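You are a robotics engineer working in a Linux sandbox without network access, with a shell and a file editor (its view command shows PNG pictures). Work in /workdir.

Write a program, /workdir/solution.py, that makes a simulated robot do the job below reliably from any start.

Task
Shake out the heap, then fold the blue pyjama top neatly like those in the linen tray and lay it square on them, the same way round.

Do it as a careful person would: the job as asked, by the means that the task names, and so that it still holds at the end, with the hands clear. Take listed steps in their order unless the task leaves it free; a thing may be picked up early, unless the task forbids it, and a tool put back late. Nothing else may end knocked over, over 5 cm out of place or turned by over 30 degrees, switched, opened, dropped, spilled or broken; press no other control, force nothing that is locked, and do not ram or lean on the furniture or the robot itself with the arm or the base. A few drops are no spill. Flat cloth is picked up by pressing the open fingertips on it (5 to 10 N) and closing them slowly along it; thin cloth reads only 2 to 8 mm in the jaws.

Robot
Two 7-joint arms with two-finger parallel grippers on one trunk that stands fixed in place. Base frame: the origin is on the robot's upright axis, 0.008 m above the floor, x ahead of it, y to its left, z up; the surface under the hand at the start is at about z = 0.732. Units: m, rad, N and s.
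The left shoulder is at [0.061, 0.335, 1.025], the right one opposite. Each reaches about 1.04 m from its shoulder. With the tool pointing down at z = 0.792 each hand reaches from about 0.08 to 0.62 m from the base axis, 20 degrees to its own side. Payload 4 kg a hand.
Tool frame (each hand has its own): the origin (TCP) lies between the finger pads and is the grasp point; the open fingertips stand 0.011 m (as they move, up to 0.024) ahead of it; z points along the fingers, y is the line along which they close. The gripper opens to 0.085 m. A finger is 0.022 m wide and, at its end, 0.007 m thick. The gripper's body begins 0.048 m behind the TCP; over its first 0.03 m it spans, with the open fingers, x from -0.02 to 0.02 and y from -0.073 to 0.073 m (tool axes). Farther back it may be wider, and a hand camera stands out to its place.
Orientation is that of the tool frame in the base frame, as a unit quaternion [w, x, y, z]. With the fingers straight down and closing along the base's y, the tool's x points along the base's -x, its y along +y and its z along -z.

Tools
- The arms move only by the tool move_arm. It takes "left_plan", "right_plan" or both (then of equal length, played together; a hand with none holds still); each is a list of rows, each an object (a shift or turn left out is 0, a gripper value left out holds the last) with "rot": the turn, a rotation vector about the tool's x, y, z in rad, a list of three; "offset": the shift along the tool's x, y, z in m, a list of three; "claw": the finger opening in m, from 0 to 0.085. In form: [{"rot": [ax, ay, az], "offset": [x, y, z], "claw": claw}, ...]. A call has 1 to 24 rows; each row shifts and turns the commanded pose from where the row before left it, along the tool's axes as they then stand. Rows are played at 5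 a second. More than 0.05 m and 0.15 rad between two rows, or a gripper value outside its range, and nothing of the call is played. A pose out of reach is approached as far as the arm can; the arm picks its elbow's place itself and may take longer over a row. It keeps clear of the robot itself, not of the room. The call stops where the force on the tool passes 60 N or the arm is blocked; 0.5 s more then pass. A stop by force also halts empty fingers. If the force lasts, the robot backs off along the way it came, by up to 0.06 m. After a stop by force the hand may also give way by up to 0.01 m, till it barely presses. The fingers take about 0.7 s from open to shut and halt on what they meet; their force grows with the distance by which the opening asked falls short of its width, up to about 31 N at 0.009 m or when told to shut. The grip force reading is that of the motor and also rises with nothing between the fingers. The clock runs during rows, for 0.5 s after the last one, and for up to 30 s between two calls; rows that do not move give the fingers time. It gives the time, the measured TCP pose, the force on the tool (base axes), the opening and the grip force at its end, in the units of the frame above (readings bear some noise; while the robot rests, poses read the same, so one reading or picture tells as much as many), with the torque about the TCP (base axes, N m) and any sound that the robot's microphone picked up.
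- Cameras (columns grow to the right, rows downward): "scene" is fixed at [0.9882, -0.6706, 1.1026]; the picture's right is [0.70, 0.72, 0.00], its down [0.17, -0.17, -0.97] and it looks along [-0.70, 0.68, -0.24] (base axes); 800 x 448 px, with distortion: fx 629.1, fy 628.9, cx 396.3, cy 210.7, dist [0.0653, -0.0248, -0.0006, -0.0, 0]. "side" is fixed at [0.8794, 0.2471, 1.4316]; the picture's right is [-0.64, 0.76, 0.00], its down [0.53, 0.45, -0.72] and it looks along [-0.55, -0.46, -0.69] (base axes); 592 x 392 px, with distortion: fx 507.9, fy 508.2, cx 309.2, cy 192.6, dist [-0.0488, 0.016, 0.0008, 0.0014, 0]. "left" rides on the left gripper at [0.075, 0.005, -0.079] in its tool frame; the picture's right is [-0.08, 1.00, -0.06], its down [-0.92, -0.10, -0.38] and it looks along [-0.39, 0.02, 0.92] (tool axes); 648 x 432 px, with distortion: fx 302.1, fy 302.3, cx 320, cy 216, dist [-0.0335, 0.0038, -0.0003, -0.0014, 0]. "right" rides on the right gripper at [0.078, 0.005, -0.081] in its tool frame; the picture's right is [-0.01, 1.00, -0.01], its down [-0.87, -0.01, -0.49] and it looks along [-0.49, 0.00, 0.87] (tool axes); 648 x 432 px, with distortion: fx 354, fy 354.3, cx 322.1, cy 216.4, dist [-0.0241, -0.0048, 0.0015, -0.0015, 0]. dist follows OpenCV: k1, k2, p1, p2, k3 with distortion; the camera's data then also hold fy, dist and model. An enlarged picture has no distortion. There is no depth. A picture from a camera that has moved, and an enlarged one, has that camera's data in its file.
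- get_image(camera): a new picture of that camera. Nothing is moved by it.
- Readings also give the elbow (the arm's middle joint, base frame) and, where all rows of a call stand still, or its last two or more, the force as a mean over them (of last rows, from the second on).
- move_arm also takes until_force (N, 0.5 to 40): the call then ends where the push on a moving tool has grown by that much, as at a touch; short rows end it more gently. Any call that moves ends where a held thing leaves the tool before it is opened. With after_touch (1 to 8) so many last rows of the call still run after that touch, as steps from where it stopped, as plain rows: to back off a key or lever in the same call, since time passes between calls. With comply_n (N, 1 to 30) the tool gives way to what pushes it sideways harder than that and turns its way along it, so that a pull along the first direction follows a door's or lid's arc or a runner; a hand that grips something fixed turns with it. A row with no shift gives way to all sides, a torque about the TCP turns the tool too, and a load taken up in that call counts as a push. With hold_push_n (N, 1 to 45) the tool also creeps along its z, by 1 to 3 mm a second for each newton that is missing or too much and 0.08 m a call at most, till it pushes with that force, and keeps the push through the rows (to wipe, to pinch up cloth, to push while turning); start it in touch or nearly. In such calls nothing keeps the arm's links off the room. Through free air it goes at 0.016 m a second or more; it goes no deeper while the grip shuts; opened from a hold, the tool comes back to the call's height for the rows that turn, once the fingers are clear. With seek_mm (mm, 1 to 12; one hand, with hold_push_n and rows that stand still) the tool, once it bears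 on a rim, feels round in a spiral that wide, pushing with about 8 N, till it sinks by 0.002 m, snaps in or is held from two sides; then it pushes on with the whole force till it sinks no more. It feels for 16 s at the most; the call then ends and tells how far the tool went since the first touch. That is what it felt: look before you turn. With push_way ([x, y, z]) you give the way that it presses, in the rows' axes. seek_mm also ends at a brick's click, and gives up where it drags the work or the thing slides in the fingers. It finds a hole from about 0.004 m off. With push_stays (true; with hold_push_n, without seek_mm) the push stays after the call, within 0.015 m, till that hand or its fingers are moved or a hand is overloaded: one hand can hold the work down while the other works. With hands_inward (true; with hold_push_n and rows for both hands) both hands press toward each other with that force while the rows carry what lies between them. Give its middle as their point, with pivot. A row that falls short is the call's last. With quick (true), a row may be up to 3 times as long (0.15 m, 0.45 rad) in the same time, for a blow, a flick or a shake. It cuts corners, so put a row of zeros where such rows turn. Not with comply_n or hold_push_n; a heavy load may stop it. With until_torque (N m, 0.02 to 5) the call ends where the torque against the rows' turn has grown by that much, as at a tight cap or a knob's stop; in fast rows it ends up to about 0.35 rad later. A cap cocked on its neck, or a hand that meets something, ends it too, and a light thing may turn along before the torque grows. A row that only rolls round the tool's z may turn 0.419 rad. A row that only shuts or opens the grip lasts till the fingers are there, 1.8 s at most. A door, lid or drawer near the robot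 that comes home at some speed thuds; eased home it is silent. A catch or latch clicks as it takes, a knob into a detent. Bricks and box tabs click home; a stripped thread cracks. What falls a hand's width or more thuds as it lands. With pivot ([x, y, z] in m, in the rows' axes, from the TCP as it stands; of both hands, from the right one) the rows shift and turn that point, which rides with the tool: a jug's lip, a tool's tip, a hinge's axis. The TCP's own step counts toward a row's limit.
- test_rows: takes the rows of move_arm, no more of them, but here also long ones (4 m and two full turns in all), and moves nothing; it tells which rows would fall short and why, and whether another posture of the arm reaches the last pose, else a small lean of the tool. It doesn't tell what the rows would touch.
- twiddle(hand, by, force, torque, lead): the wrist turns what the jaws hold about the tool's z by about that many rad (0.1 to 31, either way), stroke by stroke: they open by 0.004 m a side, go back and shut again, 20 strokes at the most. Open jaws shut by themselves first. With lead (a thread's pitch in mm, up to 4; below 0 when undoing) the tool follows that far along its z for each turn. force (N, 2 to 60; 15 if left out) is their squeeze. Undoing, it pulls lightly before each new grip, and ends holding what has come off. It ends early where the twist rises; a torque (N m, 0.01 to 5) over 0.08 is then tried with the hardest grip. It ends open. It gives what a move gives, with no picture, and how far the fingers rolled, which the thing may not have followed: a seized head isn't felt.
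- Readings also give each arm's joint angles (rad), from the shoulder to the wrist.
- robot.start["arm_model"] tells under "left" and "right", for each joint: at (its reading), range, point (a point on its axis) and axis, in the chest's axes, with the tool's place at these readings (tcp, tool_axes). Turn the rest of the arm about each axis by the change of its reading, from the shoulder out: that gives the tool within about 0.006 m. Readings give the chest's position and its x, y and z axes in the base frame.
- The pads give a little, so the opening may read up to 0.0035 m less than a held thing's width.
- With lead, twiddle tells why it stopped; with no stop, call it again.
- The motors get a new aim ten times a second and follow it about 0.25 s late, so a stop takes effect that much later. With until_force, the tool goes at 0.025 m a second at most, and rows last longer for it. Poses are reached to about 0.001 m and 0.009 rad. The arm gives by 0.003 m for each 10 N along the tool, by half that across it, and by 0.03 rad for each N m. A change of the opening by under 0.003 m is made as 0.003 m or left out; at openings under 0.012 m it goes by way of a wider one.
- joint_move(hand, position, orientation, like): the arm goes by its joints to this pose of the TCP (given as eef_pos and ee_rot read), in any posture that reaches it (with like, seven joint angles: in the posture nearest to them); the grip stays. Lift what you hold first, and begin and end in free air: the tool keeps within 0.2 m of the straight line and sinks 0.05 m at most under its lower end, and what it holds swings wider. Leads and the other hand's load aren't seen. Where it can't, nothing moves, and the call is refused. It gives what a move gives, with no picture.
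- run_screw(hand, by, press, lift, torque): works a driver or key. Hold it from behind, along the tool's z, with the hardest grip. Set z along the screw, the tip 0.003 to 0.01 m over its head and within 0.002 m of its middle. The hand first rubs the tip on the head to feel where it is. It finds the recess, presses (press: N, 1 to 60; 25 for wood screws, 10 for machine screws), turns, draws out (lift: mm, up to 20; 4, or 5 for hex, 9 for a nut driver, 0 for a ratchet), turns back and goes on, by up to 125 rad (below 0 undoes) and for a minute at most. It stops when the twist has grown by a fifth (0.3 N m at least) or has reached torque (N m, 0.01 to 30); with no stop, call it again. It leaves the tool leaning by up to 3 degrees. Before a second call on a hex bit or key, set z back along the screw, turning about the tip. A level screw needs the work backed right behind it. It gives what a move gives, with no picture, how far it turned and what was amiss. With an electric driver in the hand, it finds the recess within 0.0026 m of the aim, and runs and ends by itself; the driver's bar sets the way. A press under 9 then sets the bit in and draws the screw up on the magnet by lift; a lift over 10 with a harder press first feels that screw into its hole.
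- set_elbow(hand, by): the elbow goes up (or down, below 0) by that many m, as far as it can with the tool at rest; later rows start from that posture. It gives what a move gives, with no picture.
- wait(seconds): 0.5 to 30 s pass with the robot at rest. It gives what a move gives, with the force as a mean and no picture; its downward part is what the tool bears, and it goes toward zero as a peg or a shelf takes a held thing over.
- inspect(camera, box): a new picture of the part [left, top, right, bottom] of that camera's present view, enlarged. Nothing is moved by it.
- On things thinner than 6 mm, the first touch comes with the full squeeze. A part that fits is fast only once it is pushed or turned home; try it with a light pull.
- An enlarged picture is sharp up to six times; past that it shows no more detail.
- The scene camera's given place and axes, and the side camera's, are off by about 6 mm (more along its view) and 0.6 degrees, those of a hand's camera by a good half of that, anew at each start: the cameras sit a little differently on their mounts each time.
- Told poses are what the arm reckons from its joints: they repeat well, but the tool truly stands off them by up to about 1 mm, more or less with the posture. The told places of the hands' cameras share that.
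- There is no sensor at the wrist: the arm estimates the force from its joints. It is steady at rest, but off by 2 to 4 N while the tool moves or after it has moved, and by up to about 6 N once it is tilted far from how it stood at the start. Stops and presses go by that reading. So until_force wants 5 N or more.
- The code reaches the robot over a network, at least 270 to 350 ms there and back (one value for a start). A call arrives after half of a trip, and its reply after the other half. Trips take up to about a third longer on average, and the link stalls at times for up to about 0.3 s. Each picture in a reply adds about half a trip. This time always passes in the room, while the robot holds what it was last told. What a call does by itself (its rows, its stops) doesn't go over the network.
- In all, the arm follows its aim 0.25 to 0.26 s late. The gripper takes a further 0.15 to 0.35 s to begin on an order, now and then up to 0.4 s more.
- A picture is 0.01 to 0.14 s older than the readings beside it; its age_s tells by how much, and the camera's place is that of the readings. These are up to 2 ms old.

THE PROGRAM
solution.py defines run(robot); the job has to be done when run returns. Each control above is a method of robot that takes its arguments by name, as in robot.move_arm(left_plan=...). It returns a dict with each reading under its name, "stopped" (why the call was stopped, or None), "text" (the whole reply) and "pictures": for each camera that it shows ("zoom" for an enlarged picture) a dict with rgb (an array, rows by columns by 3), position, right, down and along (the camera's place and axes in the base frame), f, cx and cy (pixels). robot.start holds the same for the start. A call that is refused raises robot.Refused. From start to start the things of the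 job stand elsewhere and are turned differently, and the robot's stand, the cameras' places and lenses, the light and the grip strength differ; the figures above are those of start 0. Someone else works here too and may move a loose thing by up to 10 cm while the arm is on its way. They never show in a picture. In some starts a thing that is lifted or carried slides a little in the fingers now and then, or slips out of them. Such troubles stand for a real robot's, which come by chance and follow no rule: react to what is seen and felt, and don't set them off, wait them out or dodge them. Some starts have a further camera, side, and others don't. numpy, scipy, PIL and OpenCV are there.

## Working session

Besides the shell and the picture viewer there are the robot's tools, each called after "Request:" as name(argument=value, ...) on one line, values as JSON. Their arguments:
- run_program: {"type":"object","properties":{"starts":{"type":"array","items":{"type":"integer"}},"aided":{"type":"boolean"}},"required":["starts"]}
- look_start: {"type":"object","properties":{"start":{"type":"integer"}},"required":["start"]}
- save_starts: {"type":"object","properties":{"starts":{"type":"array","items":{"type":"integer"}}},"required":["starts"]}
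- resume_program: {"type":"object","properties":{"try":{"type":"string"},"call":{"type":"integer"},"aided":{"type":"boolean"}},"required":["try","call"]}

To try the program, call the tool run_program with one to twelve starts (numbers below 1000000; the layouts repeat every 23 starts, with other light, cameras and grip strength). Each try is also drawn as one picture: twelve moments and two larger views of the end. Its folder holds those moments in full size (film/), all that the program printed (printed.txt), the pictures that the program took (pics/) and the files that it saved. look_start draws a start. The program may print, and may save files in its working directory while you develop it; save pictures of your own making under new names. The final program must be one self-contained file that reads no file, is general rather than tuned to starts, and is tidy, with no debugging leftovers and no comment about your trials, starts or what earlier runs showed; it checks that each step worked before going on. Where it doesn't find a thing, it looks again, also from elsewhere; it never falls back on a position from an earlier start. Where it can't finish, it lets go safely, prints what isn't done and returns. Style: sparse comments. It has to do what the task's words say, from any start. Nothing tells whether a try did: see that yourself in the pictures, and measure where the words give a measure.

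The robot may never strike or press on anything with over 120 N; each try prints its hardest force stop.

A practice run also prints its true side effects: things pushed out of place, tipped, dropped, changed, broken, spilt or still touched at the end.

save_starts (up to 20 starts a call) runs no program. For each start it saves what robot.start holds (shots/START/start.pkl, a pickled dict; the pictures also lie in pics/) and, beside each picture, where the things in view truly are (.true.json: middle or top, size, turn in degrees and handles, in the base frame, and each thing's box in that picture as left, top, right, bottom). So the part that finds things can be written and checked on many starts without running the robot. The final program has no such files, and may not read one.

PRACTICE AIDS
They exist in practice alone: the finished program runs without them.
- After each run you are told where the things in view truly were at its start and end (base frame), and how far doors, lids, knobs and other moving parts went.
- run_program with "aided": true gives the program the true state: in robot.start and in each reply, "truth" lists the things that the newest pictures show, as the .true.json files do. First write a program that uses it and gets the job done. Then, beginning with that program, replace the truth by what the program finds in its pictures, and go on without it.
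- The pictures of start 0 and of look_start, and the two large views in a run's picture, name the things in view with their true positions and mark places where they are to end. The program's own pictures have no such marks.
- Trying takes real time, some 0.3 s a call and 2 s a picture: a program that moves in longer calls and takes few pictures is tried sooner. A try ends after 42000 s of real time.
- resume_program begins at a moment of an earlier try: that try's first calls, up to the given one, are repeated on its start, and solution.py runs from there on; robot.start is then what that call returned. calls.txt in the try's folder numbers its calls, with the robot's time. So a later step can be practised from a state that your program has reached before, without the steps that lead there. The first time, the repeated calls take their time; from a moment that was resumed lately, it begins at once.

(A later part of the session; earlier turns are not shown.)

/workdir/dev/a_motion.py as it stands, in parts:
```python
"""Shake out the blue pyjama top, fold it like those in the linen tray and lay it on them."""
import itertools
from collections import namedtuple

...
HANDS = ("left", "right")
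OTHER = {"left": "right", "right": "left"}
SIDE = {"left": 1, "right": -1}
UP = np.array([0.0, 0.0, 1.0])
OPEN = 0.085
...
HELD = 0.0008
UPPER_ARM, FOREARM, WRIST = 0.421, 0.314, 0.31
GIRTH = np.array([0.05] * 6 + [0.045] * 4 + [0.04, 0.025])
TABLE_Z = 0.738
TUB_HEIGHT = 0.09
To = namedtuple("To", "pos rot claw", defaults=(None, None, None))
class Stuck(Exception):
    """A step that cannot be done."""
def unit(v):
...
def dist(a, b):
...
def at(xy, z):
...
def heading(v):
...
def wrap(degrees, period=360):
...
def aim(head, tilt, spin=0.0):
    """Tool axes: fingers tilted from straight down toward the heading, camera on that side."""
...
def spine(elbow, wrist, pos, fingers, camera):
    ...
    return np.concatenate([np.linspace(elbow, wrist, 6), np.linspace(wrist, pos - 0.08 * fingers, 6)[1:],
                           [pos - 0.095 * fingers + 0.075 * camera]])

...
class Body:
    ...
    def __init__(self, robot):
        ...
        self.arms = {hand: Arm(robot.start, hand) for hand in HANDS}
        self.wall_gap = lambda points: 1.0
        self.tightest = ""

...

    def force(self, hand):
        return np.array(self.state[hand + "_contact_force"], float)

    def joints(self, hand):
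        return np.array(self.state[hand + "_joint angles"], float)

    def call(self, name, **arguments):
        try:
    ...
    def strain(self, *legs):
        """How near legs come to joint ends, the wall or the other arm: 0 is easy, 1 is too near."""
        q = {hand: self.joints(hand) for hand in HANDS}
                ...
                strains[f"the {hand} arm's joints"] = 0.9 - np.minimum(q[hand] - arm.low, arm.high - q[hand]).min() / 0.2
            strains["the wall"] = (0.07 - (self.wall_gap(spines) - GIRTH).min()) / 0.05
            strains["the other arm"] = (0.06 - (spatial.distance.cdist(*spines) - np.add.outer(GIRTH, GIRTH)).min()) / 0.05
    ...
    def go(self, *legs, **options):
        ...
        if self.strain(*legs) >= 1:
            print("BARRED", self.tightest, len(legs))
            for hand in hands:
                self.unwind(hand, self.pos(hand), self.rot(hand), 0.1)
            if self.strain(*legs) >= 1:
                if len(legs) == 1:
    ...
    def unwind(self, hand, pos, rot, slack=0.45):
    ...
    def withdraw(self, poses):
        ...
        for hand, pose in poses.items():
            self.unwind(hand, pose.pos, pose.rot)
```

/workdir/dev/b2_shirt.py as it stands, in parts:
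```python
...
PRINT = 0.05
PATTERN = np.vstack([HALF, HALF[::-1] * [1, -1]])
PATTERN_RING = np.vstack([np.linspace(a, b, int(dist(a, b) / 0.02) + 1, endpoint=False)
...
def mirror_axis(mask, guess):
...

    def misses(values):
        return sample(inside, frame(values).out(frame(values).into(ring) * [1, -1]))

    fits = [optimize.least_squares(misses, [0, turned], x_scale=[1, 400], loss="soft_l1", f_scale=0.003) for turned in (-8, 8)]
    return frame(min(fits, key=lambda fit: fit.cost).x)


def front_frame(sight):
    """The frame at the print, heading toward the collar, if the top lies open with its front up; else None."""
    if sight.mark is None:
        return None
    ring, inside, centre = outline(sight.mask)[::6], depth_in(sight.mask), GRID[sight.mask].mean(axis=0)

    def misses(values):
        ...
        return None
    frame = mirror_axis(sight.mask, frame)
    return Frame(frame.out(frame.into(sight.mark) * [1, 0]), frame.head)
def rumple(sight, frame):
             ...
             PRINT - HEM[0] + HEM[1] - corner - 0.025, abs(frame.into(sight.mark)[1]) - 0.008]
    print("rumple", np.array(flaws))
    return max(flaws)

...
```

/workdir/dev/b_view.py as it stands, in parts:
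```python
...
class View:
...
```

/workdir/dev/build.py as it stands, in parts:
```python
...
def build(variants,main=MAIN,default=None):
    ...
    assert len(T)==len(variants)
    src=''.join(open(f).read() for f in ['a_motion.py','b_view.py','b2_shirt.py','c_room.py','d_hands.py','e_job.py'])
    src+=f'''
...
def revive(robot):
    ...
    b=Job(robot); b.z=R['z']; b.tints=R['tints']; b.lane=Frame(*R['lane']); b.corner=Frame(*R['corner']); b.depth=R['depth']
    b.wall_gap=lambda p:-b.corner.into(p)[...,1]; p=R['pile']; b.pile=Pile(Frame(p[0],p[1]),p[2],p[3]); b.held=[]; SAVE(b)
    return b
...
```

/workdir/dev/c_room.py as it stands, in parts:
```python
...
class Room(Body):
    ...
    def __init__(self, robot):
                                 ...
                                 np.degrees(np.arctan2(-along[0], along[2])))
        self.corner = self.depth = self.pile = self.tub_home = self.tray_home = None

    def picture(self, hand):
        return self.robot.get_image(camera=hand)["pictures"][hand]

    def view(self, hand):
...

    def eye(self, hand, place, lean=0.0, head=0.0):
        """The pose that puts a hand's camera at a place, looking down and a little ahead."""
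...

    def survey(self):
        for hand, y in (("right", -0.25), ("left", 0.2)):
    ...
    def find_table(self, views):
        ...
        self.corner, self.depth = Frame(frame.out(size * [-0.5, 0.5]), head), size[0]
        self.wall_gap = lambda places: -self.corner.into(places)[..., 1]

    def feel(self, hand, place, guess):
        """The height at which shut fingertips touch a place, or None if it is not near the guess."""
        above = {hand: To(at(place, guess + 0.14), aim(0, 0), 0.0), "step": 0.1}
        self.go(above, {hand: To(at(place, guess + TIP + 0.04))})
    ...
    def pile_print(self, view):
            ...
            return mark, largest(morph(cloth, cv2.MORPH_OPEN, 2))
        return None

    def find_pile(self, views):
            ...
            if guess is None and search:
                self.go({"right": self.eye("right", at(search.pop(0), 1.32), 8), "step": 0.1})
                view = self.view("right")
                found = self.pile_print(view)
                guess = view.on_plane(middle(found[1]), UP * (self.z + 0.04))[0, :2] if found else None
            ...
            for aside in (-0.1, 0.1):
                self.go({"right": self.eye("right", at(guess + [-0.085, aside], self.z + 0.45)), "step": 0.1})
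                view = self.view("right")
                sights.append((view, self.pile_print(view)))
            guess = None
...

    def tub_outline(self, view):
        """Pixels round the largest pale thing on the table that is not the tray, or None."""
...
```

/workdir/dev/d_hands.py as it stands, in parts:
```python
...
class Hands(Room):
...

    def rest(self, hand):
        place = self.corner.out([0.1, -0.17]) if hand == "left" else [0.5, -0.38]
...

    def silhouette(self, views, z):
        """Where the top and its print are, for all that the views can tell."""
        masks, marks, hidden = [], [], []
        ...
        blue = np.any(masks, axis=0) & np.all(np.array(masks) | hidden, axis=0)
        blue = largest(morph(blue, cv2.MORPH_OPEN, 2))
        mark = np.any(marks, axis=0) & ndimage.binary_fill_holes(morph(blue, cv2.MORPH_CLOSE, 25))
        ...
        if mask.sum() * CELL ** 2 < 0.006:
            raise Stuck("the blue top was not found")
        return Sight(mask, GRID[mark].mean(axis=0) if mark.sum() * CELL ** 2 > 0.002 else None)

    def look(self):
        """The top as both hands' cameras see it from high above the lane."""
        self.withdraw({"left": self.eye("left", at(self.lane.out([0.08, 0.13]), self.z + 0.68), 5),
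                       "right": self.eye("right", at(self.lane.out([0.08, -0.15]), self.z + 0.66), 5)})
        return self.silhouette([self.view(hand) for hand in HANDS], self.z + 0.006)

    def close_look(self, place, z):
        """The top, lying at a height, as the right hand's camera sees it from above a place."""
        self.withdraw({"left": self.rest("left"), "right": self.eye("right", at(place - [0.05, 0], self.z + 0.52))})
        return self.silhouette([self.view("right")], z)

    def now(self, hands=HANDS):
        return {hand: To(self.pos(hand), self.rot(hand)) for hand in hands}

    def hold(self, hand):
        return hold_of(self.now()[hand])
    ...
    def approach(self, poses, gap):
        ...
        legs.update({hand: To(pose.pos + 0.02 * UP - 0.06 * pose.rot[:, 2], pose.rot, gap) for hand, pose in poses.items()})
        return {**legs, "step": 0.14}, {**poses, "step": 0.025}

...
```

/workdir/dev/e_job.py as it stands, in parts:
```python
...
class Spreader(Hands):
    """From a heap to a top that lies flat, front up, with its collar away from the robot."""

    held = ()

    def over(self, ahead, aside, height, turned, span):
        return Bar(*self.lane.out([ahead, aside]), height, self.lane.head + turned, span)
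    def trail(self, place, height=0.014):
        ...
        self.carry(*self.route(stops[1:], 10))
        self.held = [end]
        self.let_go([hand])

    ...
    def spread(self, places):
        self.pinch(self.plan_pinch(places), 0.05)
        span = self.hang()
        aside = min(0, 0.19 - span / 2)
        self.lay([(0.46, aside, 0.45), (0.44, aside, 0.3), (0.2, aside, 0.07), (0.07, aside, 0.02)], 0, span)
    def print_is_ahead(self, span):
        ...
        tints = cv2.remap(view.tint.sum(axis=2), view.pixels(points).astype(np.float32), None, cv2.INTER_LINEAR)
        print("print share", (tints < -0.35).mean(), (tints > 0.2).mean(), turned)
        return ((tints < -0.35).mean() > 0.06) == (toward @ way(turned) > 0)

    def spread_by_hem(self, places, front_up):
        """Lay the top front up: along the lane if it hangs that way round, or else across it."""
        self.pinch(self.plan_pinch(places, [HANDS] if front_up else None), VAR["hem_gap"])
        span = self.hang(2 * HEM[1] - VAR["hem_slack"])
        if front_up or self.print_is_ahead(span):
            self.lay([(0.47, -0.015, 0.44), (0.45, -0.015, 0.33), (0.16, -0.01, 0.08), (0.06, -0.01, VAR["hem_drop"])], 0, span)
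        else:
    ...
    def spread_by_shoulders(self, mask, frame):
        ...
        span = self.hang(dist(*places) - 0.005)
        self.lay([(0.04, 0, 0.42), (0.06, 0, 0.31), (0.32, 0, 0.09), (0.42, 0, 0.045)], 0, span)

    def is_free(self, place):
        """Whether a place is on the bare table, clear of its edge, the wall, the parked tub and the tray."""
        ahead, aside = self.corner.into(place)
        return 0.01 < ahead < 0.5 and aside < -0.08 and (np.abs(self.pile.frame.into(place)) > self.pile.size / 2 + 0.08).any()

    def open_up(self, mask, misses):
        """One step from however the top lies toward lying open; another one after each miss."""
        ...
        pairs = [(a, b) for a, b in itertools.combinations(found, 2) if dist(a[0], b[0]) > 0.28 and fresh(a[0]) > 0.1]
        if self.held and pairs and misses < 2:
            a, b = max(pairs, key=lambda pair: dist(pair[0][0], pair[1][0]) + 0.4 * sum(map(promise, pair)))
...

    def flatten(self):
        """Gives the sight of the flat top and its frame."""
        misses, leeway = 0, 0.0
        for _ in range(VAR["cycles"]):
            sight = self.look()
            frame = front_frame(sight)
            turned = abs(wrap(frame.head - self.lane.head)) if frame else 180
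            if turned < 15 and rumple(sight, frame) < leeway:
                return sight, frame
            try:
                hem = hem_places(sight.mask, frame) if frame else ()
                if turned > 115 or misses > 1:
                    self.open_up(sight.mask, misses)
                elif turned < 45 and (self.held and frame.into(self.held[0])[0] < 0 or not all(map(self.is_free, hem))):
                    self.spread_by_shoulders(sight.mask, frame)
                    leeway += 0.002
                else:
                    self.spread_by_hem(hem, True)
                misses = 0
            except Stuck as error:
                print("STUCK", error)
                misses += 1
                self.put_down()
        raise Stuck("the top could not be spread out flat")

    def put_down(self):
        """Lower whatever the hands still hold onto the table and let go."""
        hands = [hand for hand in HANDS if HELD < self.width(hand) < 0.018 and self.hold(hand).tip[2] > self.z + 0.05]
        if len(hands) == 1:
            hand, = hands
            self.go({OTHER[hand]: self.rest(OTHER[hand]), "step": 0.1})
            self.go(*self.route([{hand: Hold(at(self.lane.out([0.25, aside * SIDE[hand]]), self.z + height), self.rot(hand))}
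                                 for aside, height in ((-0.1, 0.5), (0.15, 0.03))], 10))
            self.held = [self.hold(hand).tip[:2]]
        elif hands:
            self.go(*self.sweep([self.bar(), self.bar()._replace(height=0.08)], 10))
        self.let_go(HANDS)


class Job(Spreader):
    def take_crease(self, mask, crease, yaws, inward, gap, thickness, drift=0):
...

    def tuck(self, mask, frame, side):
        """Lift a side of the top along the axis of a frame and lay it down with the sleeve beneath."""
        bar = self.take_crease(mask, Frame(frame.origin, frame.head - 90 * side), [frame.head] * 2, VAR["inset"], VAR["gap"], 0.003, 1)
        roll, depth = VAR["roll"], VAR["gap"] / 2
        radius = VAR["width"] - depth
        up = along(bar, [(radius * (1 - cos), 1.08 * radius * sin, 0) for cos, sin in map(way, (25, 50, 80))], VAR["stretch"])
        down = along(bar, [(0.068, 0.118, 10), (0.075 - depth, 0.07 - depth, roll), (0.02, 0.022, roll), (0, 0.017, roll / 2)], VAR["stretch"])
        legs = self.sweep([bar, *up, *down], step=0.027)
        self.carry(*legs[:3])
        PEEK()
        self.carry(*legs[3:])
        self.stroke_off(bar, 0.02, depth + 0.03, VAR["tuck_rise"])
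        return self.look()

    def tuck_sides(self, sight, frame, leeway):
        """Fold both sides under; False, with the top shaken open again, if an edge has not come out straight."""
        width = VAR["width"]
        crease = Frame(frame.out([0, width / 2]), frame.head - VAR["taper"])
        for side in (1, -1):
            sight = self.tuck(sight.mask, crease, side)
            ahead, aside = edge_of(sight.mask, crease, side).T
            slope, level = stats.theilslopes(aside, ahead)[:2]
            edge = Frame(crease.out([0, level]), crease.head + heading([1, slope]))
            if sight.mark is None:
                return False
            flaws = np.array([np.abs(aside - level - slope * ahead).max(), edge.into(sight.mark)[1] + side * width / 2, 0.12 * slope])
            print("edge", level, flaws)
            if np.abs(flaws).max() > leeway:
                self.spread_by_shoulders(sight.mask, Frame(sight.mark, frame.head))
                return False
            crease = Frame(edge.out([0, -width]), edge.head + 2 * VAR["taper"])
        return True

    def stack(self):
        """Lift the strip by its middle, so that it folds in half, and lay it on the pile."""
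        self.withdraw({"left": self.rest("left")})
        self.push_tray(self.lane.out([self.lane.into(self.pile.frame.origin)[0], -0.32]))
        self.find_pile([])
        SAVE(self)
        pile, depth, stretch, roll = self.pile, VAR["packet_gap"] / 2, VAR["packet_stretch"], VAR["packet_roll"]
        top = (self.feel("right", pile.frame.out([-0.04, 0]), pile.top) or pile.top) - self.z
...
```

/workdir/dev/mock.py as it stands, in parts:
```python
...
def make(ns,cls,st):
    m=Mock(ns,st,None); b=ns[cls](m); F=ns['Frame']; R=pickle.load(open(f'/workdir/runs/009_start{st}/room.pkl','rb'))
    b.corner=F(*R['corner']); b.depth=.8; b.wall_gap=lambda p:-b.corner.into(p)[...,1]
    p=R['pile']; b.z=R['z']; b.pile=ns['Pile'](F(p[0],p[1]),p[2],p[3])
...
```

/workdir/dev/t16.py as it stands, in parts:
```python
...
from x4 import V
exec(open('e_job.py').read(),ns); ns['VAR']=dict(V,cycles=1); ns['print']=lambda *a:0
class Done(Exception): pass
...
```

```bash
cd /workdir/dev && cat > /tmp/p1.py <<'E'
import re
def sub(f,a,b,n=1):
    s=open(f).read(); assert s.count(a)>=1,(f,a); assert n==0 or s.count(a)==n,(f,a,s.count(a)); open(f,'w').write(s.replace(a,b))
def block(f,start,end,new):
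    s=open(f).read(); i=s.index(start); j=s.index(end,i+1) if end else len(s); open(f,'w').write(s[:i]+new+s[j:])
E
cp /tmp/p1.py ed.py; python3 - <<'E'
from ed import *
f='a_motion.py'
sub(f,'import itertools\n','import contextlib\nimport itertools\n')
sub(f,'[0.04, 0.025])','[0.04, 0.02, 0.025])')
sub(f,'[pos - 0.095 * fingers + 0.075 * camera])','[pos, pos - 0.095 * fingers + 0.075 * camera])') if False else sub(f,'[pos - 0.095 * fingers + 0.075 * camera]','[pos, pos - 0.095 * fingers + 0.075 * camera]')
sub(f,'        self.wall_gap = lambda points: 1.0\n','')
sub(f,'''    def force(self, hand):
        return np.array(self.state[hand + "_contact_force"], float)

''','')
sub(f,'''    def call(self, name''','''    def clearance(self, points):
        return np.ones(np.shape(points)[:-1])

    def call(self, name''')
sub(f,'''strains["the wall"] = (0.07 - (self.wall_gap(spines) - GIRTH).min()) / 0.05''','''strains["the wall or the tub"] = (0.07 - (self.clearance(spines) - GIRTH).min()) / 0.05''')
sub(f,'joint ends, the wall or','joint ends, the room or')
sub(f,'''            print("BARRED", self.tightest, len(legs))
            for hand in hands:
                self.unwind(hand, self.pos(hand), self.rot(hand), 0.1)
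''','''            print("BARRED", self.tightest, len(legs))  # DBG
            for hand in hands:
                if self.pos(hand)[2] > TABLE_Z + 0.2:
                    self.unwind(hand, self.pos(hand), self.rot(hand), 0.1)
''')
sub(f,'''            self.unwind(hand, pose.pos, pose.rot)
''','''            self.unwind(hand, pose.pos, pose.rot)
            if dist(self.pos(hand), pose.pos) > 0.03:
                raise Stuck(f"the {hand} hand did not get clear")
''')

f='b2_shirt.py'
block(f,'PATTERN = np.vstack','Sight =','''SLEEVES_OUT, SLEEVES_IN = (np.vstack([half, half[::-1] * [1, -1]]) for half in (HALF, np.delete(HALF, [3, 4], axis=0)))
BODY_RING = np.vstack([np.linspace(a, b, int(dist(a, b) / 0.02) + 1, endpoint=False)
                       for a, b in zip(SLEEVES_IN, np.roll(SLEEVES_IN, -1, axis=0))])
PATTERN_SPOT = np.array([0.8, 0.0])
PATTERN_DEPTHS = [depth_in(filled(pattern + PATTERN_SPOT)) for pattern in (SLEEVES_OUT, SLEEVES_IN)]

''')
block(f,'''    def misses(values):
        frame, scale''','    frame = mirror_axis','''    def misses(values):
        frame, scale = Frame(values, values[2]), values[3]
        outer, inner = (sample(depth, frame.into(ring) / scale + PATTERN_SPOT) for depth in PATTERN_DEPTHS)
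        return np.r_[np.minimum(outer, 0) + np.maximum(inner, 0), np.minimum(sample(inside, frame.out(scale * BODY_RING)), 0),
                     2 * (frame.into(sight.mark) - [PRINT, 0]), 0.5 * (scale - 1)]

    fit = min((optimize.least_squares(misses, [*centre, head, 1], x_scale=[1, 1, 200, 4], max_nfev=15)
               for head in range(0, 360, 45)), key=lambda fit: fit.cost)
    frame = Frame(fit.x, wrap(fit.x[2]))
    print("fit", np.array([np.sqrt(2 * fit.cost / len(ring)), fit.x[3], dist(frame.into(sight.mark), [PRINT, 0])]))  # DBG
    if np.sqrt(2 * fit.cost / len(ring)) > 0.02 or fit.x[3] < 0.88 or dist(frame.into(sight.mark), [PRINT, 0]) > 0.05:
        return None
''')
sub(f,'np.array(flaws))\n','np.array(flaws))  # DBG\n')
open(f,'a').write('''

def collar_middle(mask, frame):
    """How far to the left of a frame's axis the notch between the two tips of the collar lies."""
    ahead, aside = frame.into(outline(mask)).T

    def peak(station, leeway):
        return ahead[np.abs(aside - station) < leeway].max(initial=0)

    def notch(centre):
        steps = [peak(centre + side * COLLAR[1], 0.009) - peak(centre + side * 0.6 * COLLAR[1], 0.003) for side in (1, -1)]
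        return min(steps) + np.minimum(steps, 0.012).sum()

    return max(np.arange(-0.04, 0.041, 0.002), key=notch)
''')

f='c_room.py'
sub(f,'self.corner = self.depth = self.pile = self.tub_home','self.corner = self.depth = self.pile = self.tub = self.tub_home')
sub(f,'''    def picture(self, hand):
        return self.robot.get_image(camera=hand)["pictures"][hand]
''','''    def clearance(self, points):
        """How far points are from the side wall and, with less margin needed, from the parked tub."""
        gap = super().clearance(points) if self.corner is None else -self.corner.into(points)[..., 1]
        if self.tub:
            corner, size = self.tub
            aside = np.linalg.norm(np.maximum(np.abs(corner.into(points) - size / 2) - size / 2, 0), axis=-1)
            above = np.maximum(np.asarray(points)[..., 2] - self.z - TUB_HEIGHT, 0)
            gap = np.minimum(gap, np.hypot(aside, above) + 0.02)
        return gap

    def table_top(self, margin):
        """The table in the top-down grid, less a margin at its near edge."""
        ahead, aside = np.moveaxis(self.corner.into(GRID), -1, 0)
        return (ahead > margin) & (ahead < self.depth - 0.015) & (aside < -0.012)

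    def picture(self, camera):
        return self.robot.get_image(camera=camera)["pictures"][camera]
''')
block(f,'    def eye(','    def survey','''    def eye(self, hand, place, lean=0.0):
        """The pose that brings a hand's camera as near to a place as it gets, looking down and a little ahead."""
        offset, pitch = self.mounts[hand]
        rot = aim(0, pitch + lean)
        pos = np.asarray(place, float) - rot @ offset
        reach = pos - WRIST * rot[:, 2] - self.arms[hand].points[1]
        return To(pos - unit(reach) * max(np.linalg.norm(reach) - 0.71, 0), rot, OPEN)

    def rest(self, hand):
        place = self.corner.out([0.1, -0.17]) if hand == "left" else [0.5, -0.38]
        return To(at(place, self.z + 0.5), aim(0, 30), OPEN)

    def view_from(self, hand, place, height, lean=0.0):
        self.withdraw({OTHER[hand]: self.rest(OTHER[hand]), hand: self.eye(hand, at(place, self.z + height), lean)})
        return self.view(hand)

''')
sub(f,'        self.wall_gap = lambda places: -self.corner.into(places)[..., 1]\n','')
sub(f,'aim(0, 0), 0.0)','aim(-45, 0), 0.0)')
sub(f,'''                self.go({"right": self.eye("right", at(search.pop(0), 1.32), 8), "step": 0.1})
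                view = self.view("right")
''','''                view = self.view_from("right", search.pop(0), 0.58, 8)
''')
sub(f,'''                self.go({"right": self.eye("right", at(guess + [-0.085, aside], self.z + 0.45)), "step": 0.1})
                view = self.view("right")
''','''                view = self.view_from("right", guess + [-0.085, aside], 0.45)
''')
block(f,'    def tub_outline',None,'''    def tub_in(self, view):
        """The box round the largest pale thing on the table that is not the tray, or None."""
        pale = (view.tint[..., 1] < -0.05) & (view.light > 80) | (view.light > 251)
        mask = view.from_above(pale, self.z) & self.table_top(0.02)
        mask &= (np.abs(self.pile.frame.into(GRID)) > self.pile.size / 2 + 0.06).any(axis=2)
        mask = largest(morph(morph(mask, cv2.MORPH_CLOSE, 3), cv2.MORPH_OPEN, 10))
        if mask.sum() * CELL ** 2 < 0.03:
            return None
        ring = outline(mask)
        rim = view.on_plane(view.pixels(np.c_[ring, np.full(len(ring), self.z)]), UP * (self.z + TUB_HEIGHT))
        return tight_box(outline(filled(rim) & filled(ring)), self.corner.head, 45)

    def find_tub(self):
        """Frame at the near right corner of the tub's rim and the rim's size, or None."""
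        for eye in ([0.2, -0.2], [0.38, -0.2], [0.3, -0.45]):
            for _ in range(3):
                found = self.tub_in(self.view_from("left", self.corner.out(eye), 0.55, 8))
                if found is None:
                    break
                frame, size = found
                before, eye = eye, np.minimum(self.corner.into(frame.origin) + [-0.075, 0], [0.38, -0.15])
                if dist(eye, before) < 0.04:
                    print("tub", frame.origin, frame.head, size)  # DBG
                    return Frame(frame.out(-size / 2), frame.head), size
        return None

    def tub_grip(self, corner):
        return To(at(corner.out([0.062, 0.004]), self.z + TUB_HEIGHT - 0.011), aim(corner.head, 50))

    def slide_tub(self, tub, goal):
        """Take the tub by its side wall and slide it till its corner is seen at a goal."""
        for _ in range(4):
            if tub is None:
                break
            corner = tub[0]
            if dist(corner.origin, goal.origin) < 0.02 and abs(corner.head - goal.head) < 6:
                self.tub = tub
                return
            start, end = self.tub_grip(corner), self.tub_grip(goal)
            self.go({"left": To(start.pos + 0.08 * UP, start.rot, 0.045), "step": 0.1})
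            if self.go({"left": start, "step": 0.01}, until_force=8):
                self.go({"left": To(claw=0.012)}, {"left": To(claw=0.0)})
                if self.width("left") > HELD:
                    self.go({"left": To(end.pos + 0.002 * UP, end.rot), "step": 0.015}, until_force=20)
            self.go({"left": To(claw=0.04)}, {"left": To(self.pos("left") + at(-0.01 * self.corner.axes[0], 0.08))})
            tub = self.find_tub()
        raise Stuck("the tub is not where it should be")

    def park_tub(self):
        """Slide the tub to the back of the table, to make room for spreading the top."""
        self.tub, tub = None, self.find_tub()
        if tub is None:
            return
        corner, size = tub
        ahead, aside = self.corner.into(corner.origin)
        goal = corner
        for back in np.arange(ahead, self.depth - size[0] - 0.03, 0.01)[::-1]:
            place = Frame(self.corner.out([back, min(aside, -size[1] - 0.045)]), self.corner.head)
            end = self.tub_grip(place)
            if self.strain({"left": self.tub_grip(corner)}, {"left": end}, {"left": To(end.pos + [0.012, 0, 0.08])}) < 0.7:
                goal = place
                break
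        self.tub_home = self.tub_home or corner
        self.slide_tub(tub, goal)

    def return_tub(self):
        if self.tub_home:
            self.tub, tub = None, self.find_tub()
            self.slide_tub(tub, self.tub_home)

    def find_tray(self):
        """Frame and size of the tray under the pile."""
        pile = self.pile.frame
        view = self.view_from("right", pile.origin - [0.06, 0], 0.55)
        mask = view.from_above(~view.table(), self.z + 0.01) & self.table_top(0.008)
        mask &= (np.abs(pile.into(GRID)) < self.pile.size / 2 + 0.075).all(axis=2)
        mask = largest(morph(ndimage.binary_fill_holes(mask), cv2.MORPH_OPEN, 8))
        blue = ndimage.binary_fill_holes(morph(view.blue(), cv2.MORPH_OPEN, 3))
        mask &= ~view.from_above(morph(blue, cv2.MORPH_DILATE, 4), self.z + 0.01)
        return tight_box(GRID[morph(mask, cv2.MORPH_OPEN, 2)], pile.head)

    def push_tray(self, goal):
        """Push the tray sideways with two fingertips till it is seen at a goal; gives its frame."""
        for _ in range(5):
            tray, size = self.find_tray()
            print("tray", tray.origin, tray.head, size, goal)  # DBG
            self.tray_home = self.tray_home or tray
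            shift = goal - tray.origin
            if abs(tray.axes[1] @ shift) < 0.02:
                return tray
            shift = np.clip(tray.axes @ shift, *np.outer([-1, 1], [0.7, 1]) * abs(tray.axes[1] @ shift)) @ tray.axes
            normal = tray.axes[1] * np.sign(tray.axes[1] @ shift)
            touch = tray.origin - shift * size[1] / 2 / (normal @ shift) - 0.008 * normal
            lead = at(0.023 * unit(shift), 0)
            start = at(touch, self.z + 0.014) - lead
            self.go({"right": To(start + 0.13 * UP, aim(wrap(tray.head + 90, 180), 0), OPEN), "step": 0.14},
                    {"right": To(start + 0.05 * UP)})
            self.go({"right": To(start), "step": 0.01}, until_force=8)
            if dist(self.pos("right"), start) < 0.006:
                self.go({"right": To(start + lead + at(shift, 0)), "step": 0.015})
                self.pile = self.pile._replace(frame=Frame(tray.origin + shift, self.pile.frame.head))
            self.go(*({"right": To(self.pos("right") - lead + rise * UP)} for rise in (0.01, 0.13)))
        raise Stuck("the tray is not where it should be")

    def return_tray(self):
        if self.tray_home:
            self.push_tray(self.tray_home.origin)
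            self.tray_home = None
''')

f='d_hands.py'
block(f,'    def rest(','    def silhouette','')
sub(f,'''for all that the views can tell."""''','''for all that the views can tell; None if it is not in them."""')'''[:-2])
sub(f,'blue = largest(morph(blue, cv2.MORPH_OPEN, 2))','blue = largest(morph(blue & self.table_top(-0.05), cv2.MORPH_OPEN, 2))')
sub(f,'''            raise Stuck("the blue top was not found")
        return Sight''','''            return None
        return Sight''')
block(f,'    def look(','    def now(','''    def look(self):
        """The top as both hands' cameras see it from high above the lane."""
        for ahead, aside in ((0.08, 0), (0.08, -0.2), (0.2, 0)):
            self.withdraw({"left": self.eye("left", at(self.lane.out([ahead, aside + 0.13]), self.z + 0.68), 5),
                           "right": self.eye("right", at(self.lane.out([ahead, aside - 0.15]), self.z + 0.66), 5)})
            sight = self.silhouette([self.view(hand) for hand in HANDS], self.z + 0.006)
            if sight:
                return sight
        raise Stuck("the blue top was not found")

    def close_look(self, place, z):
        """The top, lying at a height, as the right hand's camera sees it from above a place."""
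        return self.silhouette([self.view_from("right", place - [0.05, 0], 0.52)], z) or self.look()

''')
sub(f,'self.wall_gap(spines)','self.clearance(spines)')
sub(f,'''        return {**legs, "step": 0.14}, {**poses, "step": 0.025}''','''        near = {hand: To(pose.pos + 0.015 * UP) for hand, pose in poses.items()}
        return {**legs, "step": 0.14}, {**near, "step": 0.025}, {**poses, "step": 0.008}''')

f='e_job.py'
sub(f,'    held = ()\n','    held = ()\n    spreads = 0\n') if False else sub(f,'''robot."""

    held = ()
''','''robot."""

    held = ()
    spreads = 0
''')
sub(f,'        self.held = [end]\n','        self.held, self.spreads = [end], 0\n')
sub(f,'''        span = self.hang()
''','''        self.spreads += 1
        span = self.hang()
''')
sub(f,'.mean(), turned)\n','.mean(), turned)  # DBG\n')
sub(f,'VAR["hem_gap"]','0.036'); sub(f,'VAR["hem_slack"]','0.032'); sub(f,'VAR["hem_drop"]','0.035',2)
sub(f,'(0.16, -0.01, 0.08), (0.06, -0.01,','(0.15, -0.01, 0.08), (0.042, -0.01,')
sub(f,'[(0.04, 0, 0.42), (0.06, 0, 0.31), (0.32, 0, 0.09), (0.42, 0, 0.045)]','[(0.0, 0, 0.42), (0.015, 0, 0.31), (0.285, 0, 0.09), (0.385, 0, 0.045)]')
block(f,'''        ahead, aside = self.corner.into(place)''','    def open_up','''        off_tray = (np.abs(self.pile.frame.into(place)) > self.pile.size / 2 + 0.08).any()
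        return off_tray and 0.005 < self.corner.into(place)[0] < 0.5 and self.clearance(at(place, self.z)) > 0.055

''')
sub(f,'if self.held and pairs and misses < 2:','if self.held and pairs and misses < 2 and self.spreads < 2:')
block(f,'    def flatten','class Job','''    def flatten(self):
        """Gives the sight of the flat top and its frame."""
        misses, leeway = 0, 0.0
        for cycle in range(16):
            sight = self.look()
            frame = front_frame(sight)
            turned = abs(wrap(frame.head - self.lane.head)) if frame else 180
            if cycle and turned < 15 and rumple(sight, frame) < leeway and self.is_free(frame.out([0.12, 0.08])):
                return sight, frame
            try:
                hem = hem_places(sight.mask, frame) if frame else ()
                if turned > 115 or misses > 1:
                    self.open_up(sight.mask, misses)
                elif turned < 45 and (self.held and frame.into(self.held[0])[0] < 0 or not all(map(self.is_free, hem))):
                    self.spread_by_shoulders(sight.mask, frame)
                    leeway += 0.003
                else:
                    self.spread_by_hem(hem, True)
                misses = 0
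            except Stuck as error:
                print("Trying again:", error)
                misses += 1
                self.put_down()
        raise Stuck("the top could not be spread out flat")

    def put_down(self):
        """Lower whatever the hands still hold onto the table and let go."""
        hands = [hand for hand in HANDS if HELD < self.width(hand) < 0.018 and self.hold(hand).tip[2] > self.z + 0.09]
        with contextlib.suppress(Stuck):
            if len(hands) == 1:
                hand, = hands
                self.withdraw({OTHER[hand]: self.rest(OTHER[hand])})
                self.go(*self.route([{hand: Hold(at(self.lane.out([0.25, aside * SIDE[hand]]), self.z + height), self.rot(hand))}
                                     for aside, height in ((-0.1, 0.5), (0.15, 0.03))], 10))
                self.held = [self.hold(hand).tip[:2]]
            elif hands:
                self.go(*self.sweep([self.bar(), self.bar()._replace(height=0.09)], 10))
        with contextlib.suppress(Stuck):
            self.let_go(HANDS)


''')
block(f,'    def tuck(',None,'''    def tuck(self, mask, frame, side):
        """Lift a side of the top along the axis of a frame and lay it down with the sleeve beneath."""
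        depth = 0.0225
        bar = self.take_crease(mask, Frame(frame.origin, frame.head - 90 * side), [frame.head] * 2, 0.028, 2 * depth, 0.003, 1)
        radius = self.pile.size[1] - 0.01 - depth
        up = [(radius * (1 - cos), 1.08 * radius * sin, 0) for cos, sin in map(way, (25, 50, 80))]
        down = [(0.068, 0.118, 10), (0.075 - depth, 0.07 - depth, 25), (0.02, 0.022, 25), (0, 0.017, 12)]
        legs = self.sweep([bar, *along(bar, up + down, 0.01)], step=0.027)
        self.carry(*legs[:3])
        self.carry(*legs[3:])
        self.stroke_off(bar, 0.02, depth + 0.03, 0.005)
        return self.look()

    def tuck_sides(self, sight, frame, leeway):
        """Fold both sides under; if an edge does not come out straight and in its place, shake the top open again."""
        width, taper = self.pile.size[1] - VAR["narrow"], VAR["taper"]
        crease = Frame(frame.out([0, width / 2 - 0.007]), frame.head - taper)
        for side in (1, -1):
            sight = self.tuck(sight.mask, crease, side)
            if sight.mark is None:
                raise Stuck("a side fell over the front")
            ahead, aside = edge_of(sight.mask, crease, side).T
            slope, level = stats.theilslopes(aside, ahead)[:2]
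            edge = Frame(crease.out([0, level]), crease.head + heading([1, slope]))
            flaws = [np.abs(aside - level - slope * ahead).max(), edge.into(sight.mark)[1] + side * width / 2, 0.12 * slope]
            print("edge", np.array([level, *flaws]))  # DBG
            if np.abs(flaws).max() > leeway:
                self.spread_by_shoulders(sight.mask, Frame(sight.mark, frame.head))
                self.spread_by_hem(hem_places(self.look().mask, self.lane), True)
                raise Stuck("a side was not folded straight")
            crease = Frame(edge.out([0, 0.004 - width]), edge.head + 2 * taper)
        self.held = ()

    def stack(self):
        """Lift the strip by its middle, so that it folds in half, and lay it on the pile."""
        self.find_pile([])
        SAVE(self)  # DBG
        pile, depth, stretch, roll = self.pile, VAR["packet_gap"] / 2, VAR["packet_stretch"], 20
        length = pile.size[0] + 0.007
        top = (self.feel("right", pile.frame.out([-0.04, 0]), pile.top) or pile.top) - self.z
        self.pile = pile._replace(top=self.z + top)
        mask = self.close_look(self.lane.out([0.28, 0]), self.z + 0.012).mask
        frame, size = tight_box(outline(mask), self.lane.head)
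        print("strip", size, frame.head, mask.sum() * CELL ** 2 / size.prod(), top, pile.top - self.z)  # DBG
        if np.abs(size / [2, 1] - pile.size).max() > 0.035:
            raise Stuck("the top does not lie as it was folded")
        ahead, aside = frame.into(GRID[mask]).T
        crease = Frame(frame.out([ahead[np.abs(aside) < 0.015].max() - length, 0]), frame.head)
        bar = self.take_crease(mask, crease, frame.head + np.array([90, -90]), VAR["edge"], 2 * depth, 0.0055)
        end = Bar(*pile.frame.out([depth - 0.005 - pile.size[0] / 2, 0]), 0, wrap(pile.frame.head), bar.span)
        drop, low = length + 0.005 - depth, top + 0.027
        up = along(bar, [(0, drop + 0.03, 0), (0, top + drop + 0.04, 15)], stretch)
        down = along(end, [(drop + 0.005, top + drop + 0.04, 35), (drop, top + drop, 40), (0.025, low + 0.015, roll), (0, low, roll)], stretch)
        legs = self.sweep([bar, *up, *down], step=0.026)
        self.carry(*legs[:3])
        PEEK()  # DBG
        self.carry(*legs[3:])
        PEEK()  # DBG
        self.stroke_off(end, 0.032, depth + 0.035, 0.012)

    def untidiness(self):
        """How far the top on the pile is from neat, as a share of what is allowed."""
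        sight = self.close_look(self.pile.frame.origin, self.pile.top + 0.012)
        if sight.mark is None:
            return np.inf
        frame, size, ring = self.pile.frame, self.pile.size + 0.014, outline(sight.mask)
        sides = [side * edge_of(sight.mask, frame, side)[:, 1] for side in (1, -1)]
        sides.append(edge_of(sight.mask, Frame(frame.origin, frame.head + 90), 1)[:, 1])
        low, high = frame.into(ring).min(axis=0), frame.into(ring).max(axis=0)
        centre = (low[1] + high[1]) / 2
        mark = frame.into(sight.mark) - [high[0] + PRINT - COLLAR[0], centre]
        collar = collar_middle(sight.mask, frame) - centre
        flaws = np.r_[np.r_[high - size / 2, -low - size / 2, high - low - size, mark] / 0.025, collar / 0.02,
                      [(edge.max() - np.median(edge)) / 0.015 for edge in sides]]
        print("untidy", flaws)  # DBG
        PEEK()  # DBG
        return np.abs(flaws).max()

    def press(self):
        """Press down the corners by which the top was held."""
        for side in (1, -1):
            self.feel("right", self.pile.frame.out([0.012 - self.pile.size[0] / 2, side * 0.058]), self.pile.top + 0.015)

    def work(self):
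        self.find_pile(self.survey().values())
        for attempt in range(VAR["attempts"]):
            try:
                self.return_tray()
                if not self.tub:
                    self.park_tub()
                self.find_lane()
                SAVE(self)  # DBG
                self.tuck_sides(*self.flatten(), 0.014 + 0.001 * attempt)
                self.find_pile([])
                tray = self.push_tray(self.lane.out([self.lane.into(self.pile.frame.origin)[0], -0.32]))
                self.stack()
                self.untidiness(); self.press()  # DBG
                if self.untidiness() < VAR["accept"] + 0.04 * attempt and dist(self.find_tray()[0].origin, tray.origin) < 0.012:
                    return
            except (Stuck, ValueError) as error:
                print("Trying again:", error)
                self.put_down()
        raise Stuck("the top does not lie neatly folded on the pile")

    def retire(self):
        self.withdraw({hand: self.rest(hand) for hand in HANDS})
''')
sub('build.py',"b.wall_gap=lambda p:-b.corner.into(p)[...,1]; ","")
sub('mock.py',"; b.wall_gap=lambda p:-b.corner.into(p)[...,1]","")
E
cat t16.py data.py; grep -n '"""Where the top' d_hands.py
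```

```text
"""Decisions of flatten on all stored looks."""
from data import *
import time
from x4 import V
exec(open('e_job.py').read(),ns); ns['VAR']=dict(V,cycles=1); ns['print']=lambda *a:0
class Done(Exception): pass
out={}; T=0
for k,d in D.items():
    o=d['truth']
    if not o or not k.startswith(tuple(sys.argv[1:])): continue
    room=d['room']; b=ns['Job'].__new__(ns['Job']); b.z=room['z']; b.corner=Frame(*room['corner']); b.lane=Frame(*room['lane']); p=room['pile']; b.pile=Pile(Frame(p[0],p[1]),p[2],p[3])
    log=open('../runs/'+k.split('/')[0]+'/log.txt').read().split('\n'); n=int(k.split('shot_')[1][:3]); held=[]
    for l in [l for l in log if '>> tray' in l][:1]: b.pile=b.pile._replace(frame=Frame(np.array(l.split('[')[1].split(']')[0].split(),float),p[1]))
    for l in log:
        if l.startswith('#') and 20<int(l.split()[0][1:])<n:
            h=[np.array(m[0].split(),float)[:2] for m in re.findall(r'[LR] \[([^\]]*)\] F\[[^\]]*\] w([\d.]+)',l) if 0.8<float(m[1])<10]
            held=h or held
    b.held=held if held and held[0][0]<.9 else []
    b.look=lambda:Sight(un(d),d['mark'].mean(0) if len(d['mark'])>500 else None)
    def rec(name):
        def f(P,*a):
            if name=='S': raise Done('SH')
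            P=np.reshape(P,(-1,2)); C=np.array(o['own_corners']+[o['neck']])[:,:2]; dd=spatial.distance.cdist(P,C)
            raise Done(name+('!' if a and a[0] is True else '')+':'+''.join('hhccn'[r.argmin()] if r.min()<.07 else '?' for r in dd))
        return f
    b.trail,b.spread,b.spread_by_hem,b.spread_by_shoulders=map(rec,('t','s','H','S'))
    t=time.time()
    try: b.flatten(); r='OK'
    except Done as e: r=str(e)
    T=max(T,time.time()-t)
    out.setdefault(k.split('/')[0],[]).append(f"{n}/{o['lies_open']*100:.0f} {r}")
for k,v in out.items(): print(k,*v,sep=' | ')
print(T)
"""Collect the silhouettes of all looks: python3 data.py run..."""
from ortho import *
for f in('b2_shirt.py','c_room.py','d_hands.py'): exec(open('/workdir/dev/'+f).read(),ns)
globals().update({k:v for k,v in ns.items() if not k.startswith('__')})
DB='/workdir/dev/looks.pkl'
D=pickle.load(open(DB,'rb')) if os.path.exists(DB) else {}
def un(d): return np.unpackbits(d['mask'])[:GRID.shape[0]*GRID.shape[1]].reshape(GRID.shape[:2])>0
def draw(im,lane,pts,col,closed=False,r=6):
    a=lane.into(np.array(pts)); p=np.c_[(KW['v'][1]-a[:,1])/KW['res'],(KW['u'][1]-a[:,0])/KW['res']]
    if closed: cv2.polylines(im,[np.round(p*8).astype(np.int32)],True,col,1,cv2.LINE_AA,3)
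    else:
        for q in p: cv2.circle(im,tuple(int(x) for x in q),r,col,2)
if __name__=='__main__':
  for run in sys.argv[1:]:
    if not os.path.exists(run+'/room.pkl'): continue
    room,lane,L=looks(run)
    for pair in L:
        key=pair[0].split('runs/')[1]
        if key in D: continue
        s=Hands.silhouette(None,[View(load(f)[0],room['tints'][h]) for h,f in zip(HANDS,pair)],room['z']+.006)
        D[key]=dict(mask=np.packbits(s.mask),mark=GRID[s.mark],truth=load(pair[0])[1].get('blue pyjama top'),room=room,pair=pair)
  pickle.dump(D,open(DB,'wb')); print(len(D))
33:        """Where the top and its print are, for all that the views can tell; None if it is not in them."""
```

```bash
cd /workdir/dev && python3 - <<'E'
from ed import *
sub('data.py',"s=Hands.silhouette(None,","b=Hands.__new__(Hands); b.corner=Frame(*room['corner']); b.depth=room['depth']; s=b.silhouette(")
sub('data.py',"mark=GRID[s.mark]","mark=np.zeros((0,2)) if s.mark is None else np.tile(s.mark,(501,1)).astype(np.float32)")
E
python3 data.py ../runs/015_start*; cat > t17.py <<'E'
"""front_frame against the truth"""
from data import *
np.set_printoptions(precision=3,suppress=True)
rows=[]
for k,d in D.items():
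    o=d['truth']
    if not o or not k.startswith(tuple(sys.argv[1:])) or len(d['mark'])<=500: continue
    got=[]; ns['print']=lambda *a:got.append(a[1])
    s=Sight(un(d),d['mark'].mean(0)); fr=front_frame(s)
    c=np.array(o['own_corners'])[:,:2]; h=heading(np.array(o['neck'][:2])-c[:2].mean(0))
    if fr:
        try: rumple(s,fr)
        except ValueError: got.append('E')
    rows.append((got[0][0],f"{k.replace('start','').replace('/shot','')[:-9]:12s} {o['lies_open']:.2f} {got[0]}"+(f" dh {wrap(fr.head-h):.0f} neck {fr.into(o['neck'])[1]*1000:.0f} {got[1]}" if fr else '')))
rows.sort()
for r in rows:
    if r[0]<.032: print(r[1])
E
python3 t17.py 014 015 | awk 'NR%3==0 || NR>62'
```

```text
440
015_8_152    0.90 [0.004 1.002 0.004] dh -0 neck -6 [-0.005 -0.015 -0.025 -0.004]
014_11_078   0.87 [0.004 0.99  0.006] dh -0 neck -13 [-0.001 -0.013 -0.008 -0.008]
015_15_069   0.92 [0.004 1.016 0.005] dh -1 neck 8 [-0.013 -0.016 -0.028 -0.006]
015_18_099   0.91 [0.004 1.025 0.005] dh -0 neck -3 [-0.017 -0.022 -0.028 -0.004]
015_9_061    0.81 [0.005 0.95  0.012] dh 1 neck -2 [ 0.027 -0.005  0.     0.005]
014_1_094    0.88 [0.005 1.007 0.001] dh -0 neck -5 [-0.009 -0.014 -0.01  -0.007]
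015_8_080    0.89 [0.005 0.995 0.003] dh -3 neck 12 [-0.002 -0.015  0.003 -0.001]
015_8_070    0.89 [0.005 1.001 0.002] dh -0 neck -1 [-0.005 -0.01  -0.017 -0.005]
015_11_155   0.83 [0.005 0.992 0.015] dh -0 neck -9 [-0.003 -0.006 -0.035  0.001]
015_13_060   0.84 [0.005 0.964 0.006] dh 0 neck -3 [ 0.018 -0.018  0.002 -0.006]
015_16_216   0.86 [0.005 0.995 0.018] dh -0 neck -4 [-0.    -0.012 -0.036  0.003]
015_8_089    0.85 [0.005 0.994 0.012] dh -1 neck 1 [ 0.002 -0.008 -0.026 -0.001]
014_10_103   0.92 [0.005 1.011 0.002] dh 1 neck -4 [-0.013 -0.016 -0.014 -0.008]
014_9_060    0.85 [0.006 0.95  0.011] dh 0 neck -5 [ 0.033 -0.011  0.017  0.   ]
015_16_207   0.91 [0.006 1.005 0.015] dh 1 neck -8 [-0.005 -0.013 -0.035  0.005]
014_3_064    0.90 [0.006 0.993 0.006] dh -1 neck 4 [-0.005 -0.012 -0.005 -0.007]
015_12_120   0.86 [0.007 1.015 0.019] dh 0 neck -2 [-0.015 -0.012 -0.044  0.001]
015_11_146   0.86 [0.007 0.972 0.015] dh -5 neck 20 [ 0.001 -0.001 -0.029  0.003]
015_17_150   0.82 [0.007 0.94  0.01 ] dh 1 neck 2 [ 0.035 -0.005  0.016 -0.005]
014_6_082    0.86 [0.007 0.957 0.011] dh 2 neck -2 [ 0.035 -0.015  0.021 -0.004]
015_11_079   0.82 [0.008 0.933 0.009] dh 0 neck -10 [ 0.042 -0.013  0.011 -0.005]
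015_10_071   0.89 [0.008 0.999 0.012] dh 0 neck -6 [-0.011 -0.004 -0.033 -0.007]
015_19_122   0.85 [0.008 0.992 0.008] dh -1 neck 13 [-0.014 -0.001 -0.012  0.007]
015_17_061   0.84 [0.008 0.93  0.009] dh 1 neck 5 [ 0.041 -0.008  0.016 -0.007]
015_9_089    0.87 [0.009 0.986 0.011] dh -2 neck 12 [-0.006  0.001 -0.017 -0.001]
015_8_131    0.78 [0.009 0.924 0.011] dh 3 neck 4 [0.032 0.01  0.026 0.014]
015_11_088   0.82 [0.009 0.976 0.021] dh 2 neck -22 [ 0.002  0.01  -0.03   0.009]
014_0_072    0.81 [0.009 0.943 0.021] dh -3 neck 7 [ 0.037 -0.023  0.028 -0.006]
014_6_091    0.84 [0.009 0.935 0.014] dh 4 neck -2 [ 0.05  -0.014  0.037 -0.004]
015_11_117   0.78 [0.01  0.964 0.019] dh -5 neck 15 [ 0.001  0.002 -0.033 -0.005]
015_12_060   0.77 [0.01  0.958 0.031] dh 0 neck -11 [ 0.014 -0.008  0.012  0.035]
014_5_053    0.80 [0.01  0.926 0.017] dh 1 neck -6 [ 0.05  -0.016  0.026 -0.004]
015_12_277   0.83 [0.011 0.949 0.012] dh 2 neck -10 [ 0.035 -0.025  0.013 -0.007]
015_9_076    0.81 [0.011 0.982 0.019] dh -1 neck 3 [-0.012  0.003 -0.026  0.002]
014_9_069    0.79 [0.011 0.922 0.028] dh 1 neck -1 [ 0.048 -0.012  0.037 -0.001]
015_9_070    0.82 [0.012 0.989 0.022] dh 3 neck -14 [-0.016  0.004 -0.031  0.009]
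014_5_062    0.77 [0.012 0.915 0.021] dh -1 neck 2 [ 0.044 -0.015  0.021 -0.007]
014_7_052    0.84 [0.014 0.94  0.018] dh -2 neck 6 [ 0.047 -0.019  0.025 -0.007]
014_7_062    0.80 [0.015 0.934 0.025] dh -2 neck 7 [ 0.049 -0.024  0.03  -0.007]
015_12_049   0.68 [0.015 0.88  0.034]
015_16_068   0.74 [0.017 0.895 0.022] dh 18 neck -72 [ 0.091 -0.021  0.011  0.03 ]
014_5_072    0.60 [0.017 0.84  0.033]
015_8_120    0.73 [0.018 0.917 0.022] dh -6 neck 33 [ 0.001  0.044 -0.012  0.012]
014_1_062    0.70 [0.019 0.897 0.02 ] dh 21 neck -104 [ 0.084 -0.009  0.014  0.045]
014_7_072    0.61 [0.019 0.848 0.039]
014_0_082    0.64 [0.02  0.867 0.04 ]
014_9_079    0.61 [0.02  0.838 0.047]
014_6_101    0.65 [0.02  0.868 0.049]
014_3_074    0.72 [0.023 0.926 0.03 ]
015_11_108   0.70 [0.024 0.917 0.023]
015_12_141   0.72 [0.024 0.935 0.034]
015_13_091   0.72 [0.025 0.931 0.037]
015_19_091   0.72 [0.025 0.936 0.038]
015_16_102   0.71 [0.025 0.923 0.029]
015_12_307   0.70 [0.025 0.937 0.033]
015_17_179   0.72 [0.025 0.925 0.033]
015_16_226   0.68 [0.025 0.907 0.029]
015_8_162    0.69 [0.026 0.91  0.032]
014_1_122    0.72 [0.026 0.929 0.035]
015_14_119   0.70 [0.026 0.937 0.043]
015_11_185   0.70 [0.026 0.912 0.027]
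014_4_081    0.71 [0.026 0.93  0.037]
015_16_121   0.62 [0.026 0.875 0.042]
015_19_141   0.70 [0.027 0.928 0.04 ]
015_15_089   0.70 [0.027 0.926 0.04 ]
014_8_091    0.66 [0.027 0.889 0.029]
015_9_208    0.69 [0.027 0.924 0.039]
015_18_120   0.73 [0.027 0.928 0.036]
014_10_113   0.72 [0.028 0.919 0.035]
015_10_081   0.69 [0.028 0.913 0.031]
015_12_199   0.29 [0.028 0.64  0.031]
015_13_177   0.64 [0.029 0.889 0.028]
015_13_149   0.28 [0.029 0.597 0.029]
014_0_041    0.68 [0.029 0.906 0.066]
015_8_111    0.68 [0.03  0.893 0.033]
015_9_099    0.67 [0.03  0.913 0.029]
015_19_110   0.63 [0.03  0.89  0.027]
014_11_088   0.66 [0.03  0.895 0.035]
015_14_064   0.68 [0.03  0.908 0.046]
015_15_058   0.66 [0.031 0.893 0.094]
015_17_126   0.67 [0.031 0.906 0.04 ]
```

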